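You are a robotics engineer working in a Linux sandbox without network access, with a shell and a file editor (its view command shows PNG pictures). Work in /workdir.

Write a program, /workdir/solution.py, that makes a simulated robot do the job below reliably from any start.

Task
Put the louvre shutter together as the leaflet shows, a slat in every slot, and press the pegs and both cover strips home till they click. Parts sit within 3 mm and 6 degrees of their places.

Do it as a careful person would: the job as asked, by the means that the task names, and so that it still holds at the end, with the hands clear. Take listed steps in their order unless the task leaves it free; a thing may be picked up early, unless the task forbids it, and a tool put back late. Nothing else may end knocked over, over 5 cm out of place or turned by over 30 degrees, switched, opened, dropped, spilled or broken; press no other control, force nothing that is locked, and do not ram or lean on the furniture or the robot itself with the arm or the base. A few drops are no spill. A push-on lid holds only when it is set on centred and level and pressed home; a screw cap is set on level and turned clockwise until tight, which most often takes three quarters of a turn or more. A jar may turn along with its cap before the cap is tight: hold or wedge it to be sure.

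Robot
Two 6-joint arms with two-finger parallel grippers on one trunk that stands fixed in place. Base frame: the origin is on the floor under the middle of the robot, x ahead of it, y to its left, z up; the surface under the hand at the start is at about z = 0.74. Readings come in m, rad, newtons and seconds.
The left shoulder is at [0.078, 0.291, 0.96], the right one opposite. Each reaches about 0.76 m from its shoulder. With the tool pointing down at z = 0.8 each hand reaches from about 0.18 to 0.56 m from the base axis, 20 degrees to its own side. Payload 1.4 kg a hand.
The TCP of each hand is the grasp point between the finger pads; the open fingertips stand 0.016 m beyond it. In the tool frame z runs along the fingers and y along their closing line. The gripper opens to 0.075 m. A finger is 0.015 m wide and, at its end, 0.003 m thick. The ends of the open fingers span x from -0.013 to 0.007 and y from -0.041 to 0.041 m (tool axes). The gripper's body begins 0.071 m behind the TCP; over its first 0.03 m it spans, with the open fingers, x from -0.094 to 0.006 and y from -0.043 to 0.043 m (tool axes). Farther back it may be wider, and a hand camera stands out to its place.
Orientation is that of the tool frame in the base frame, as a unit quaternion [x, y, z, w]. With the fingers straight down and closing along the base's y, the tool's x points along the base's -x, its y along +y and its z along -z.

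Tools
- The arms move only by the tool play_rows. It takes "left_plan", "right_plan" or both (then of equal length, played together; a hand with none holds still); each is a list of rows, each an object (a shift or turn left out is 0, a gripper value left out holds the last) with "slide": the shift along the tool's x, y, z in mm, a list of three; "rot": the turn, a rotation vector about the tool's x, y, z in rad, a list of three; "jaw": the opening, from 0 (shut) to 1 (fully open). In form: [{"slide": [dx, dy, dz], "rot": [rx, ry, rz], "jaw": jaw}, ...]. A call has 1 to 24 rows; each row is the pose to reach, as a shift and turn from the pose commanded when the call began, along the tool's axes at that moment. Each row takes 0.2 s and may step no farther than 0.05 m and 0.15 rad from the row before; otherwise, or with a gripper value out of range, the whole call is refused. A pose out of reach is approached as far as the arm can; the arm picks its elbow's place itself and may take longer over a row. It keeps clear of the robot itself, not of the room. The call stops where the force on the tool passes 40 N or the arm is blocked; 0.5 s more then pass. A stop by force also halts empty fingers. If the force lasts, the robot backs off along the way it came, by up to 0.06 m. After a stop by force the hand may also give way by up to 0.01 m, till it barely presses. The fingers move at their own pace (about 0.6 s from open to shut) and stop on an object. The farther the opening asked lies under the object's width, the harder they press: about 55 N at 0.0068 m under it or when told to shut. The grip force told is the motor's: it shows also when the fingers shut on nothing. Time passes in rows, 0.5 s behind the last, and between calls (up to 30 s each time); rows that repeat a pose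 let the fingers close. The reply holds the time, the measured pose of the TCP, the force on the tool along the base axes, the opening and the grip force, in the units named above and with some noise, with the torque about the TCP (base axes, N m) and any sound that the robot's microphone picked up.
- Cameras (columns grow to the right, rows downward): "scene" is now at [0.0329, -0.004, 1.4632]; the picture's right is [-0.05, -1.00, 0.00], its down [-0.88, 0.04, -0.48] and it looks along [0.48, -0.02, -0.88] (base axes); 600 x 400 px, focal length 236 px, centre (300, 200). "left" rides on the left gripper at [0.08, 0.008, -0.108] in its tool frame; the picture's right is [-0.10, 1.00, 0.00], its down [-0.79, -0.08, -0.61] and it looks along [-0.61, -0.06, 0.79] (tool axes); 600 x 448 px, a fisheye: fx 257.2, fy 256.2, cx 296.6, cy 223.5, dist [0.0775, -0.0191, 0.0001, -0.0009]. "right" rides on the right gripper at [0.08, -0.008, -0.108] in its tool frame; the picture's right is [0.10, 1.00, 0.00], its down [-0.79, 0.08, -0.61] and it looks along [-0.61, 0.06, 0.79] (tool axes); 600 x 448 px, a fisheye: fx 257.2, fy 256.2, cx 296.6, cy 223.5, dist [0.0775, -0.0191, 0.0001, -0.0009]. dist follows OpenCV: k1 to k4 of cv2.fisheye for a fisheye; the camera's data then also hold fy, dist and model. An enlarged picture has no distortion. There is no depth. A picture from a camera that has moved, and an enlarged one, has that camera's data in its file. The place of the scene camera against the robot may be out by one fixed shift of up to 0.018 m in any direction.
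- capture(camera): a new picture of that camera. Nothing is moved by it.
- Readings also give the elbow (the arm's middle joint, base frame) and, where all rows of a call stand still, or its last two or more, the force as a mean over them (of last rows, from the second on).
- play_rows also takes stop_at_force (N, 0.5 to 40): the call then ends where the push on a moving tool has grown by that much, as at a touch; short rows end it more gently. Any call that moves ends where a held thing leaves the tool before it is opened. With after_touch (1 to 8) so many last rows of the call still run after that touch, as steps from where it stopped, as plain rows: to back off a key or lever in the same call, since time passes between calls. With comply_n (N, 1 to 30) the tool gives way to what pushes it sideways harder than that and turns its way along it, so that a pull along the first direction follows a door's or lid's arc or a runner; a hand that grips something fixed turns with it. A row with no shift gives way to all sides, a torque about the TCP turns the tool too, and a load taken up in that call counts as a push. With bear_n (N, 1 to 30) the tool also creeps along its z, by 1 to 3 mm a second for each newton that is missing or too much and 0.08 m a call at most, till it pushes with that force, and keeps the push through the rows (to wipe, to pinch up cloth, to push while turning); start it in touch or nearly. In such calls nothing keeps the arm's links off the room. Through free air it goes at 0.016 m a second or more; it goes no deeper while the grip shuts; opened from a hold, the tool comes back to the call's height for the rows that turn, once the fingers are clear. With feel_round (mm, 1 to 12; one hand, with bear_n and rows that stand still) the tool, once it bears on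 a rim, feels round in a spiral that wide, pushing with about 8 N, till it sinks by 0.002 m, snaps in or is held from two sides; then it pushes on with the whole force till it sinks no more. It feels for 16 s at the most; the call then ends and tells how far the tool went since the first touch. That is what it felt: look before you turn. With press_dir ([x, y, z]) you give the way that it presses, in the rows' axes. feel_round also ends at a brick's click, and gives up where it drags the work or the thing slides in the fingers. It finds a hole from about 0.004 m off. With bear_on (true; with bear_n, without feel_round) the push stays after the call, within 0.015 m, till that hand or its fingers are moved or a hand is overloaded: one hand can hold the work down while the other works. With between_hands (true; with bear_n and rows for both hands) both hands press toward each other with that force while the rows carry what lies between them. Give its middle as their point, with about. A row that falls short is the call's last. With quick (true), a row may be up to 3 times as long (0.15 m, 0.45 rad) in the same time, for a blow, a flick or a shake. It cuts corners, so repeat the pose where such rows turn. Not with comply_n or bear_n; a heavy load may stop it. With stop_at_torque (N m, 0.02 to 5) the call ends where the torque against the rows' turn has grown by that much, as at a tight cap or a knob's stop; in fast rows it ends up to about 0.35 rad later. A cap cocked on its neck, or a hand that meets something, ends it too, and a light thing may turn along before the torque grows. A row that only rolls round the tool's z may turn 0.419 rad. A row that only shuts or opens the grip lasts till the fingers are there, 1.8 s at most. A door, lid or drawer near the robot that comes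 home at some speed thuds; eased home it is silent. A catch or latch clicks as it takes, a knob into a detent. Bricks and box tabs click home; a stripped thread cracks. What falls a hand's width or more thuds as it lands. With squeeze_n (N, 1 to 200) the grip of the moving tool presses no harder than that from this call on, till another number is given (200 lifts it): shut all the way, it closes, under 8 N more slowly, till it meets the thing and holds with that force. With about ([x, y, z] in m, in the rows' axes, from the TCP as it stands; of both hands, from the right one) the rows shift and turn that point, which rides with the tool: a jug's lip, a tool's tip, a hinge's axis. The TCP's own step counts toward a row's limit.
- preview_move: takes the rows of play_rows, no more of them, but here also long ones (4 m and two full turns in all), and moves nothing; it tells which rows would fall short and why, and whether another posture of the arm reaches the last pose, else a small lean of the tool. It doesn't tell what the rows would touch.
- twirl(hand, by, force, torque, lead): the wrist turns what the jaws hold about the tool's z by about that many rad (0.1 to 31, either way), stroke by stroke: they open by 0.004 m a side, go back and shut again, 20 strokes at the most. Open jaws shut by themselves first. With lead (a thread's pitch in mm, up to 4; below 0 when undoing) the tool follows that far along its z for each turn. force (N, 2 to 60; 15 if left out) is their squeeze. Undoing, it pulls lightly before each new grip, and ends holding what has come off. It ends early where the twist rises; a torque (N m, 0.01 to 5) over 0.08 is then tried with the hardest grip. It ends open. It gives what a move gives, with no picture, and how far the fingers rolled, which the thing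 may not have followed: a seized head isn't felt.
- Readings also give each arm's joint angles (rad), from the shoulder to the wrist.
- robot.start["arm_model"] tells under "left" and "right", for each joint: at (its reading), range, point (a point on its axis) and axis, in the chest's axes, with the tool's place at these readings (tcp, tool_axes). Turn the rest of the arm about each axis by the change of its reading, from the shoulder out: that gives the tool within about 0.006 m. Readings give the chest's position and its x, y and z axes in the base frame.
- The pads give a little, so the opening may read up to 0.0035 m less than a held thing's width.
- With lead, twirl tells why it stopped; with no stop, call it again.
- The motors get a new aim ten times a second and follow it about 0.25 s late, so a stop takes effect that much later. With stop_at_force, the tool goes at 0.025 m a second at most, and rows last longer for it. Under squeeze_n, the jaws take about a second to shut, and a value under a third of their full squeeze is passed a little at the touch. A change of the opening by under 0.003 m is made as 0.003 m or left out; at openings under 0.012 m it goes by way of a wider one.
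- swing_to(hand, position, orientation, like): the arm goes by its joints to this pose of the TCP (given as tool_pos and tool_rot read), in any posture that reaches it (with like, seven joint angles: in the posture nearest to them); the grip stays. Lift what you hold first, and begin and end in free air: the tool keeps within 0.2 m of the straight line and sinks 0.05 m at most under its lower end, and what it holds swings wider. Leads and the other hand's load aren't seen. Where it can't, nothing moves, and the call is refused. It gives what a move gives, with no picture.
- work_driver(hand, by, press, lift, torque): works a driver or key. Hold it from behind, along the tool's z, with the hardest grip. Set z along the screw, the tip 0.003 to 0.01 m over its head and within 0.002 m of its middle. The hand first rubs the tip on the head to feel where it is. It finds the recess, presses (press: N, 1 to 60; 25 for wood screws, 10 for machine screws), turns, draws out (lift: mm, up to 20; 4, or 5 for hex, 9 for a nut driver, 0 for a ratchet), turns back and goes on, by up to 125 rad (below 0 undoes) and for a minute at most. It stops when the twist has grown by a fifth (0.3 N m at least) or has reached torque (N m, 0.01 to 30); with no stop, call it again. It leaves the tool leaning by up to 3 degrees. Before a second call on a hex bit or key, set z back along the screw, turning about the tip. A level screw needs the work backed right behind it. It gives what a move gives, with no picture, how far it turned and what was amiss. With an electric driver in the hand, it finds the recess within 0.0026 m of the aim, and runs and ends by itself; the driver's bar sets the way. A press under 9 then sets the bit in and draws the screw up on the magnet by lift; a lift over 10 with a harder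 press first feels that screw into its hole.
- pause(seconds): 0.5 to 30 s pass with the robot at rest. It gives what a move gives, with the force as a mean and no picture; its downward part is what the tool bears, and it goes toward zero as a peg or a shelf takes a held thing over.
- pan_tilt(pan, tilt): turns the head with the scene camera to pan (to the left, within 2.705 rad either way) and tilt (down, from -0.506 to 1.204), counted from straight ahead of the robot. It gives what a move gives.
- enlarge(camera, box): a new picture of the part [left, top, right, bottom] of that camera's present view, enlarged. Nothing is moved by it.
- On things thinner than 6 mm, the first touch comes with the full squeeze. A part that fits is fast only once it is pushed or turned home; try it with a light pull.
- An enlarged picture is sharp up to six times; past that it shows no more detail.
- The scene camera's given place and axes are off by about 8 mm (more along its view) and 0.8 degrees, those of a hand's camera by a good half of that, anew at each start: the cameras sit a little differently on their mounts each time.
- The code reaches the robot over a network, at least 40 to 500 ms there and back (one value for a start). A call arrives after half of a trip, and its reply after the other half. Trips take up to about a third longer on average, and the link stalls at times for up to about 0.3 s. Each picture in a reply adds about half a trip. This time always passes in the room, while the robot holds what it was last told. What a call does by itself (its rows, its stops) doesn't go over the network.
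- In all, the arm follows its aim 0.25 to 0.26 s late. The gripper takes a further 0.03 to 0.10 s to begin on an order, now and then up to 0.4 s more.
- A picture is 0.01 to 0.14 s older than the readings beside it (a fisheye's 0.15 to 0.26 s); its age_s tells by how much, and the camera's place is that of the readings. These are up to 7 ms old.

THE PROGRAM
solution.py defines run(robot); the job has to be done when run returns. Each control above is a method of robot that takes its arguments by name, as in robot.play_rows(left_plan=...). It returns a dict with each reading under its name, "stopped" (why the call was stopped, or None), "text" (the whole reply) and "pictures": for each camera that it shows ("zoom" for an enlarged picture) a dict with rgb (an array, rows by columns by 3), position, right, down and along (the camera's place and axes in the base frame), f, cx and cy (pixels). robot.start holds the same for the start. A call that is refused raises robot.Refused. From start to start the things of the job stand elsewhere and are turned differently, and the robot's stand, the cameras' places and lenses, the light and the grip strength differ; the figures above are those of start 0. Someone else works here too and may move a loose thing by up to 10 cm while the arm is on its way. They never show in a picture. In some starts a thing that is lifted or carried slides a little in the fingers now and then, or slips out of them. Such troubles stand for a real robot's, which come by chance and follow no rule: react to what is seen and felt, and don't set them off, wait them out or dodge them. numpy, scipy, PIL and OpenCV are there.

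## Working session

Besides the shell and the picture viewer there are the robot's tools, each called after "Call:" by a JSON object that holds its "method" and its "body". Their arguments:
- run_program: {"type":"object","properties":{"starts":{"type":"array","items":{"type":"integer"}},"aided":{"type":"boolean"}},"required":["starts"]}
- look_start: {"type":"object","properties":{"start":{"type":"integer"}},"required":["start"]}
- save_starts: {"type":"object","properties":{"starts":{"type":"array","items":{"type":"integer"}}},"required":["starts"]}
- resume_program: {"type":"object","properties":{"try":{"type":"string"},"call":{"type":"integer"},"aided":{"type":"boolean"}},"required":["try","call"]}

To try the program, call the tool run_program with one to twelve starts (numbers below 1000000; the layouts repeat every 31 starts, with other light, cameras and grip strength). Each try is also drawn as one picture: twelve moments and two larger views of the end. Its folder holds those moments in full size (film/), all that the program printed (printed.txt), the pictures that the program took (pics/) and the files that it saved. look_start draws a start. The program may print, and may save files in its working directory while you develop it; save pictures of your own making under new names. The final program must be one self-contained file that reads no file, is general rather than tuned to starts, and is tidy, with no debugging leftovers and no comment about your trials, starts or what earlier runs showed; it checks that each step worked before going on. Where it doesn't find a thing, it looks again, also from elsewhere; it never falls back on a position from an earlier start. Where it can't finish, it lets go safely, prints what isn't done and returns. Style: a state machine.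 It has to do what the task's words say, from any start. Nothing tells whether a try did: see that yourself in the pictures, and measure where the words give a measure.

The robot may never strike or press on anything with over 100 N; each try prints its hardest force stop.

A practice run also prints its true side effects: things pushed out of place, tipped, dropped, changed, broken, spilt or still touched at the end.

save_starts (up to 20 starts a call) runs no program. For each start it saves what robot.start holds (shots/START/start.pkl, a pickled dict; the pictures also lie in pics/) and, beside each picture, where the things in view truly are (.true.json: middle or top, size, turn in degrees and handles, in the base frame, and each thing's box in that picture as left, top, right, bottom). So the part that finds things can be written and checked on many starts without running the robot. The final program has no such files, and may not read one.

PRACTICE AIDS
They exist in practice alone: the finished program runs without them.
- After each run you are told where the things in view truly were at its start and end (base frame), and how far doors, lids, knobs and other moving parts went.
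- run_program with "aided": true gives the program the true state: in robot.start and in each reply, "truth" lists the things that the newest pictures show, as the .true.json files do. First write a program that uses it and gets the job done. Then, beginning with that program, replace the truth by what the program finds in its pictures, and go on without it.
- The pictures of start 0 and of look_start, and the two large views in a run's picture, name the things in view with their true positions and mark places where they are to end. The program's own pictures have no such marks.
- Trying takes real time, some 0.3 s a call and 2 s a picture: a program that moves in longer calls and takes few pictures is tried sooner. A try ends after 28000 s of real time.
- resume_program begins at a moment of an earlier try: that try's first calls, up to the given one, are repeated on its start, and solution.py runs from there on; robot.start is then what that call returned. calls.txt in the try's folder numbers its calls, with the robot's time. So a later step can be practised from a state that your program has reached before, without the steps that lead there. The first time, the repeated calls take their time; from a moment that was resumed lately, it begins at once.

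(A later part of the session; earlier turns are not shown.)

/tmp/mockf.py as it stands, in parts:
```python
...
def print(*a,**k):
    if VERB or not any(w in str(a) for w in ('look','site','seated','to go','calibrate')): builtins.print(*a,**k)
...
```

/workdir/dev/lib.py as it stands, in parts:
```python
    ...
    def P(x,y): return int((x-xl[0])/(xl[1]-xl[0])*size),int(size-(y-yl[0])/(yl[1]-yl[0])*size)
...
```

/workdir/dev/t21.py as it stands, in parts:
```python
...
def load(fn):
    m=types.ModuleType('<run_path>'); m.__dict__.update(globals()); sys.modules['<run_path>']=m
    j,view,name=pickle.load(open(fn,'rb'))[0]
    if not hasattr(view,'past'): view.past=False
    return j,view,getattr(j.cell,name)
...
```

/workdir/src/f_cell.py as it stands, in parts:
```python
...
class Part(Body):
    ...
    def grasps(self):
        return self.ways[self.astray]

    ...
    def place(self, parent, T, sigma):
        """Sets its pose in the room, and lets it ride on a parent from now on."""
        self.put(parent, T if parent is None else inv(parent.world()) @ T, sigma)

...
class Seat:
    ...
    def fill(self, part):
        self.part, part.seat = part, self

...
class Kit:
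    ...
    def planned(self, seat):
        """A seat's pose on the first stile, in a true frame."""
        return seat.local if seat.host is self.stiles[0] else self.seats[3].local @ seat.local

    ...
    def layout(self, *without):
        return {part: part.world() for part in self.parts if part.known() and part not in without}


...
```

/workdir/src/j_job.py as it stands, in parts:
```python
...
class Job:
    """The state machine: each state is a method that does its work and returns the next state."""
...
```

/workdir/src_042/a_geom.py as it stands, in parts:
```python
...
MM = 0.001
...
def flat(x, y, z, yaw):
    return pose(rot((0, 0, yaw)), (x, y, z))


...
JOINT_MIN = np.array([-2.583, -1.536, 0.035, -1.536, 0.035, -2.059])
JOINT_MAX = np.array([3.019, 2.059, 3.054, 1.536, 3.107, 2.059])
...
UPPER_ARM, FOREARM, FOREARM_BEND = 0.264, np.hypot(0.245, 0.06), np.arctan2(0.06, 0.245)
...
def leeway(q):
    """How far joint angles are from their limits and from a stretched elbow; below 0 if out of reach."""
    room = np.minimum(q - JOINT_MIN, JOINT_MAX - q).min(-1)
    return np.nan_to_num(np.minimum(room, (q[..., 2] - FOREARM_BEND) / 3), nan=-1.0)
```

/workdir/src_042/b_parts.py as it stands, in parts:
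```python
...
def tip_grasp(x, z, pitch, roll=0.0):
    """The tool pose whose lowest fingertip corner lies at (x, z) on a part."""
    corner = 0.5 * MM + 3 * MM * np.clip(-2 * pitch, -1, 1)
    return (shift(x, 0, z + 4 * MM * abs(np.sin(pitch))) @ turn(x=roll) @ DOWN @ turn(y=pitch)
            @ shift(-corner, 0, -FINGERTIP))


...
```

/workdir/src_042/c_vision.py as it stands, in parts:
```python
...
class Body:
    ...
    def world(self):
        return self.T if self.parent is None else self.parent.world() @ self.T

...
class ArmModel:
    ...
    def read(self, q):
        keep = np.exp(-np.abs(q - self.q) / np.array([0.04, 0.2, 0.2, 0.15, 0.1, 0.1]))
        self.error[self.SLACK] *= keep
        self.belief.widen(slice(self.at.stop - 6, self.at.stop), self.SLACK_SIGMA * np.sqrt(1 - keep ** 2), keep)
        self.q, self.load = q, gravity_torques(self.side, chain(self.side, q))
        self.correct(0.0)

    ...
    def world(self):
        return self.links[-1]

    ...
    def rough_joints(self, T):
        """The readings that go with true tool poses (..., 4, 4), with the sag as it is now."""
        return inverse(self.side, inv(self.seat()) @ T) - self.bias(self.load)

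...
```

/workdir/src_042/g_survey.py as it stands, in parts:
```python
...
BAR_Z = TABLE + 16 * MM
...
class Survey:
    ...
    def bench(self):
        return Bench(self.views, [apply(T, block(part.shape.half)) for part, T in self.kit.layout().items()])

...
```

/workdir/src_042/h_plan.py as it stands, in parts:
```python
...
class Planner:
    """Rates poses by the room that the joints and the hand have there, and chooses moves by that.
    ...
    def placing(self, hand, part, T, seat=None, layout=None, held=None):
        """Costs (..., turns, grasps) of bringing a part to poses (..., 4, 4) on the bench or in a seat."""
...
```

```bash
cd /workdir; for f in 1 2; do echo m$f; grep -E '^site|^SITE|^seat 8|Error' /tmp/m$f.txt | cut -c1-120 | head -30; done; ls /tmp/surv*.pkl | tr '\n' ' '; ls shots | tr '\n' ' '; cat > /tmp/t.py <<'E'
exec(open('/workdir/dev/lib.py').read())
def mm(v): return np.round(np.asarray(v)*1e3,1)
def setup(s,a,b,yaw):
    c0=pickle.load(open(f'/tmp/surv{s}.pkl','rb')); st=pickle.load(open(f'/workdir/shots/{s}/start.pkl','rb'))
    J=Job(types.SimpleNamespace(start=st)); c=J.cell; kit=J.kit
    for p,q in zip(kit.parts,c0.kit.parts): p.T,p.found=q.T,q.found
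    for h in c.hands: h.aim=h.motors=h.rest.copy(); h.arm.read(h.rest.copy()); h.calibrated=True
    J.planner=Planner(c,c0.bench)
    site=flat(*a,BAR_Z,np.radians(yaw)); kit.stiles[0].place(None,site,np.zeros(6)); kit.seats[0].fill(kit.stiles[0])
    for seat,p in zip(kit.seats[1:8],kit.rails+kit.stiles[1:]+kit.pegs): p.place(seat.host,seat.host.world()@seat.local,np.zeros(6)); seat.fill(p)
    for x in kit.seats[:8]: x.done=True
    print(s,'second',kit.stiles[1].world()[:2,3],b,'front',c0.bench.front,'holder',kit.holder.world()[:2,3])
    return J,site
if __name__=='__main__':
  for s,a,b,yaw in ((14,(0.468,-0.182),(0.592,-0.086),128.5),(18,(0.473,-0.111),(0.603,-0.023),124.5)):
    J,site=setup(s,a,b,yaw); kit=J.kit; P=J.planner; p=kit.slats[0]
    for n in (8,9,10):
        seat=kit.seats[n]; T=site@kit.planned(seat)
        for h in J.hands: print(n,h.name,P.placing(h,p,T,seat,kit.layout(p)).min().round(2),end='; ')
        print()
    seat=kit.seats[8]; T=site@kit.planned(seat); h=J.cell.left
    for pitch in (0,-0.2,-0.4,-0.55,0.2,0.4):
        for t in p.grasps.turns:
            q=h.arm.rough_joints((T@t@tip_grasp(0,5*MM,pitch))[None]); print(pitch,int(t[0,0]),leeway(q).round(3),q[0].round(2))
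  print(JOINT_MIN,JOINT_MAX,FOREARM_BEND)
E
python3 /tmp/t.py
```

```text
m1
site [ 0.488 -0.092] 121 0.012 13.0 48.1
site [ 0.504 -0.108] 141 0.017 14.2 52.0
site [ 0.52 -0.14] 121 0.015 15.6 54.8
site [ 0.536 -0.108] 111 0.021 17.4 179.0
site [ 0.52  -0.076] -68 0.011 18.4 165.6
SITE [48]
seat 8 t=443 n=219 draw left slat False 0.8
seat 8 t=466 n=229 insert left slat True 2.1
m2
/tmp/surv0.pkl /tmp/surv1.pkl /tmp/surv10.pkl /tmp/surv11.pkl /tmp/surv12.pkl /tmp/surv13.pkl /tmp/surv14.pkl /tmp/surv15.pkl /tmp/surv16.pkl /tmp/surv17.pkl /tmp/surv18.pkl /tmp/surv19.pkl /tmp/surv2.pkl /tmp/surv3.pkl /tmp/surv4.pkl /tmp/surv5.pkl /tmp/surv6.pkl /tmp/surv7.pkl /tmp/surv8.pkl /tmp/surv9.pkl 0 1 10 11 12 13 14 15 16 17 18 19 2 20 21 22 23 24 25 26 27 28 29 3 30 4 5 6 7 8 9 14 second [ 0.5901 -0.0849] (0.592, -0.086) front 0.30200000000000005 holder [ 0.3726 -0.2336]
8 left inf; 8 right 0.53; 
9 left inf; 9 right 0.52; 
10 left 0.94; 10 right 0.52; 
0 1 [-1.] [ 0.81   nan   nan   nan  1.52 -1.64]
0 -1 [-1.] [0.67  nan  nan  nan 1.42 1.39]
-0.2 1 [-1.] [ 0.75   nan   nan   nan  1.28 -1.69]
-0.2 -1 [-1.] [0.73  nan  nan  nan 1.66 1.44]
-0.4 1 [-1.] [ 0.7    nan   nan   nan  1.05 -1.75]
-0.4 -1 [-1.] [0.78  nan  nan  nan 1.9  1.48]
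-0.55 1 [-1.] [ 0.65   nan   nan   nan  0.88 -1.81]
-0.55 -1 [-1.] [0.83  nan  nan  nan 2.08 1.51]
0.2 1 [-1.] [ 0.87   nan   nan   nan  1.75 -1.59]
0.2 -1 [-1.] [0.62  nan  nan  nan 1.2  1.34]
0.4 1 [-1.] [ 0.92   nan   nan   nan  1.98 -1.55]
0.4 -1 [-1.] [0.58  nan  nan  nan 0.98 1.28]
18 second [ 0.6016 -0.0226] (0.603, -0.023) front 0.326 holder [ 0.4561 -0.2075]
8 left 1.1; 8 right 0.61; 
9 left 0.77; 9 right 0.61; 
10 left 0.65; 10 right 0.62; 
0 1 [0.147] [ 0.72  1.35  0.68  0.41  1.41 -1.76]
0 -1 [-1.] [0.57  nan  nan  nan 1.32 1.26]
-0.2 1 [0.072] [ 0.66  1.45  0.46  0.6   1.18 -1.83]
-0.2 -1 [0.075] [0.63 1.45 0.47 0.49 1.55 1.31]
-0.4 1 [-1.] [ 0.6    nan   nan   nan  0.96 -1.92]
-0.4 -1 [0.166] [0.69 1.33 0.74 0.3  1.78 1.35]
-0.55 1 [-1.] [ 0.56   nan   nan   nan  0.8  -2.01]
-0.55 -1 [0.189] [0.74 1.3  0.81 0.24 1.96 1.38]
0.2 1 [0.159] [ 0.78  1.36  0.72  0.34  1.65 -1.72]
0.2 -1 [-1.] [0.53  nan  nan  nan 1.11 1.2 ]
0.4 1 [0.123] [ 0.84  1.44  0.61  0.35  1.88 -1.68]
0.4 -1 [-1.] [0.49  nan  nan  nan 0.9  1.11]
[-2.583 -1.536  0.035 -1.536  0.035 -2.059] [3.019 2.059 3.054 1.536 3.107 2.059] 0.2401710078601731
```

```bash
cd /workdir; cmp solution.py /tmp/solution_042.py && echo same; wc -l solution.py; grep -n -E 'SEEN|NCALL|say\(|mm\(|on_drop|traceback|dbg' solution.py; awk 'length>120' solution.py | wc -l; python3 -m py_compile solution.py && echo ok; grep -n -E 'open\(|pickle|np\.load|imread|imwrite|\.save' solution.py; ls runs | tail -15
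```

```text
same
3099 solution.py
0
ok
041_start72
041_start73
041_start74
042_start75
042_start76
042_start77
042_start78
042_start79
042_start80
042_start81
042_start82
042_start83
042_start84
042_start85
042_start86
```

```bash
cd /workdir; grep -n -i -E 'start [0-9]|trial|earlier run|\brun [0-9]|try [0-9]|batch|layout [0-9]|debug|TODO|FIXME' solution.py | head -20; sed -n 1,60p solution.py
```

```text
"""Puts the louvre shutter together: frame, pegs, slats and cover strips.

One Gaussian belief holds the errors of both arms and all cameras and the poses of all parts.
Edge fits of the parts' models to pictures keep it up to date, and a state machine (Job) works
through the leaflet's steps, looking before and after each of them.
"""
import collections
import itertools
import re

import cv2
import numpy as np
from scipy.spatial import ConvexHull
from scipy.spatial.transform import Rotation

MM = 0.001
TABLE = 0.74
EX, EY, EZ = np.eye(3)


class Setback(Exception):
    """A step did not go as planned; the state machine looks again and starts it anew."""


# ---------------------------------------------------------------- poses

def rot(vector):
    return cv2.Rodrigues(np.asarray(vector, float))[0]


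def rotvec(T):
    return cv2.Rodrigues(np.ascontiguousarray(T[:3, :3]))[0].ravel()


def pose(R, p=(0, 0, 0)):
    T = np.eye(4)
    T[:3, :3], T[:3, 3] = R, p
    return T


def shift(x=0.0, y=0.0, z=0.0):
    return pose(np.eye(3), (x, y, z))


def turn(x=0.0, y=0.0, z=0.0):
    return pose(rot((x, y, z)))


def flat(x, y, z, yaw):
    return pose(rot((0, 0, yaw)), (x, y, z))


def yaw_of(T):
    return np.arctan2(T[1, 0] - T[0, 1], T[0, 0] + T[1, 1])


QUARTER_TURNS = np.array([pose(R.round()) for R in Rotation.create_group('O').as_matrix()])


def squared(T):
```

```bash
cd /workdir/runs; for s in 75 76 77 78 79 80 81 82 83 84 85 86; do echo "== $s"; sed -E 's/[0-9]+(\.[0-9]+)?/N/g' 042_start$s/printed.txt | sort | uniq -c | sort -rn | cut -c1-170 | head -14; done
```

```text
== 75
      8   N s  insert a slat with the left hand
      4   N s  insert a peg with the right hand
      3   N s  tamp a slat with the left hand
      2  N s  tamp a strip with the right hand
      2  N s  tamp a slat with the left hand
      2  N s  insert a strip with the left hand
      2   N s  lay a stile with the right hand
      2   N s  draw a slat with the left hand
      1 The shutter is together.
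      1  N s  square a peg with the right hand
      1  N s  insert a slat with the left hand
      1   N s  insert a stile with the left hand
      1   N s  insert a rail with the right hand
      1   N s  insert a rail with the left hand
== 76
      8  N s  setback: the slat does not enter its seat
      8  N s  insert a slat with the right hand
      7  N s  insert a peg with the right hand
      6   N s  insert a rail with the right hand
      4  N s  setback: the peg does not enter its seat
      4   N s  insert a rail with the left hand
      3   N s  insert a stile with the left hand
      3   N s  drag a stile with the right hand
      2  N s  tamp a peg with the left hand
      2  N s  insert a stile with the left hand
      2   N s  setback: the fingers do not get round the stile
      1 Not done: N x slat, N x strip
      1  N s  setback: the fingers do not get round the stile
      1  N s  setback: a pose is out of reach
== 77
      5   N s  insert a slat with the left hand
      4  N s  insert a slat with the left hand
      4   N s  lay a stile with the right hand
      4   N s  insert a peg with the right hand
      2  N s  tamp a strip with the right hand
      2  N s  insert a strip with the left hand
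      2   N s  insert a rail with the right hand
      2   N s  draw a slat with the left hand
      2    N s  lay a rail with the right hand
      1 The shutter is together.
      1  N s  tamp a slat with the left hand
      1  N s  square a peg with the right hand
      1   N s  tamp a slat with the left hand
      1   N s  setback: the stile is not where it was expected
== 78
      9   N s  insert a slat with the left hand
      4   N s  insert a peg with the right hand
      3   N s  tamp a slat with the left hand
      2  N s  tamp a strip with the right hand
      2   N s  draw a slat with the left hand
      1 The shutter is together.
      1  N s  insert a strip with the left hand
      1   N s  tamp a slat with the right hand
      1   N s  lay a stile with the right hand
      1   N s  insert a strip with the left hand
      1   N s  insert a stile with the right hand
      1   N s  insert a rail with the right hand
      1   N s  insert a rail with the left hand
      1    N s  lay a rail with the right hand
== 79
     10   N s  insert a slat with the left hand
      4   N s  insert a peg with the right hand
      2  N s  tamp a strip with the right hand
      2  N s  insert a strip with the left hand
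      1 The shutter is together.
      1  N s  setback: the slat does not enter its seat
      1  N s  insert a slat with the left hand
      1   N s  setback: the slat does not enter its seat
      1   N s  setback: the right hand was stopped on its way
      1   N s  setback: the left hand was stopped on its way
      1   N s  insert a stile with the right hand
      1   N s  insert a rail with the right hand
      1   N s  insert a rail with the left hand
      1    N s  lay a stile with the left hand
== 80
      8   N s  setback: a pose is out of reach
      8   N s  insert a slat with the right hand
      4   N s  insert a peg with the right hand
      1 Not done: N x slat, N x strip
      1   N s  lay a stile with the right hand
      1   N s  insert a stile with the left hand
      1   N s  insert a rail with the right hand
      1   N s  insert a rail with the left hand
      1   N s  draw a slat with the left hand
      1    N s  lay a stile with the right hand
== 81
      9   N s  insert a slat with the left hand
      4   N s  tamp a slat with the left hand
      4   N s  insert a peg with the right hand
      2  N s  tamp a strip with the right hand
      2  N s  insert a strip with the left hand
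      1 The shutter is together.
      1  N s  tamp a slat with the left hand
      1  N s  square a peg with the right hand
      1   N s  insert a stile with the right hand
      1   N s  insert a rail with the right hand
      1   N s  insert a rail with the left hand
      1    N s  lay a stile with the right hand
== 82
      6  N s  insert a slat with the left hand
      4   N s  insert a slat with the left hand
      4   N s  insert a peg with the right hand
      3   N s  lay a stile with the right hand
      2  N s  tamp a strip with the right hand
      2  N s  insert a strip with the left hand
      2   N s  insert a rail with the left hand
      1 The shutter is together.
      1  N s  tamp a slat with the left hand
      1   N s  tamp a slat with the right hand
      1   N s  setback: the slat does not enter its seat
      1   N s  setback: the frame is not where it was
      1   N s  insert a stile with the left hand
      1   N s  insert a rail with the right hand
== 83
      9   N s  insert a slat with the left hand
      4   N s  insert a peg with the right hand
      2  N s  tamp a strip with the right hand
      2  N s  insert a strip with the left hand
      2   N s  tamp a slat with the left hand
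      2   N s  draw a slat with the left hand
      1 The shutter is together.
      1  N s  tamp a slat with the left hand
      1  N s  square a peg with the left hand
      1   N s  insert a stile with the right hand
      1   N s  insert a rail with the right hand
      1    N s  lay a stile with the left hand
      1    N s  insert a rail with the left hand
== 84
      7   N s  insert a slat with the left hand
      5  N s  tamp a strip with the right hand
      4   N s  insert a peg with the right hand
      3  N s  insert a slat with the left hand
      2  N s  insert a strip with the left hand
      2   N s  insert a rail with the right hand
      1 The shutter is together.
      1  N s  tamp a slat with the left hand
      1  N s  square a peg with the right hand
      1  N s  setback: the strip is not seen in its seat
      1  N s  setback: no hand can bring a strip to its place
      1  N s  insert a strip with the right hand
      1   N s  tamp a slat with the right hand
      1   N s  setback: the slat does not enter its seat
== 85
      6  N s  insert a slat with the left hand
      5   N s  insert a slat with the left hand
      4   N s  insert a peg with the right hand
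      2  N s  tamp a strip with the right hand
      2  N s  setback: the slat does not enter its seat
      2  N s  insert a strip with the left hand
      2   N s  draw a slat with the left hand
      1 The shutter is together.
      1  N s  tamp a slat with the left hand
      1  N s  square a peg with the right hand
      1   N s  tamp a slat with the right hand
      1   N s  lay a stile with the right hand
      1   N s  lay a rail with the left hand
      1   N s  insert a stile with the right hand
== 86
      9   N s  insert a slat with the left hand
      5   N s  tamp a slat with the left hand
      4   N s  insert a peg with the right hand
      2   N s  insert a strip with the left hand
      2   N s  insert a stile with the right hand
      1 The shutter is together.
      1  N s  tamp a strip with the right hand
      1   N s  tamp a strip with the right hand
      1   N s  setback: the stile is not where it was expected
      1   N s  lay a stile with the right hand
      1   N s  insert a rail with the right hand
      1   N s  insert a rail with the left hand
      1    N s  lay a rail with the right hand
```

```bash
cd /workdir/runs; grep -H -E 'setback|Not done|together' 042_start*/printed.txt | sed -E 's#042_start([0-9]+)/printed.txt: *([0-9.]+ s +)?#\1 #' | sort | uniq -c
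```

```text
      1 75 The shutter is together.
      1 76 Not done: 9 x slat, 2 x strip
      1 76 setback: a pose is out of reach
      3 76 setback: the fingers do not get round the stile
      4 76 setback: the peg does not enter its seat
      8 76 setback: the slat does not enter its seat
      1 77 The shutter is together.
      2 77 setback: the right hand was stopped on its way
      1 77 setback: the stile is not where it was expected
      1 78 The shutter is together.
      1 79 The shutter is together.
      1 79 setback: the left hand was stopped on its way
      1 79 setback: the right hand was stopped on its way
      2 79 setback: the slat does not enter its seat
      1 80 Not done: 9 x slat, 2 x strip
      8 80 setback: a pose is out of reach
      1 81 The shutter is together.
      1 82 The shutter is together.
      1 82 setback: the frame is not where it was
      1 82 setback: the slat does not enter its seat
      1 83 The shutter is together.
      1 84 The shutter is together.
      1 84 setback: no hand can bring a strip to its place
      1 84 setback: the slat does not enter its seat
      1 84 setback: the strip is not seen in its seat
      1 85 The shutter is together.
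      2 85 setback: the slat does not enter its seat
      1 86 The shutter is together.
      1 86 setback: the stile is not where it was expected
```

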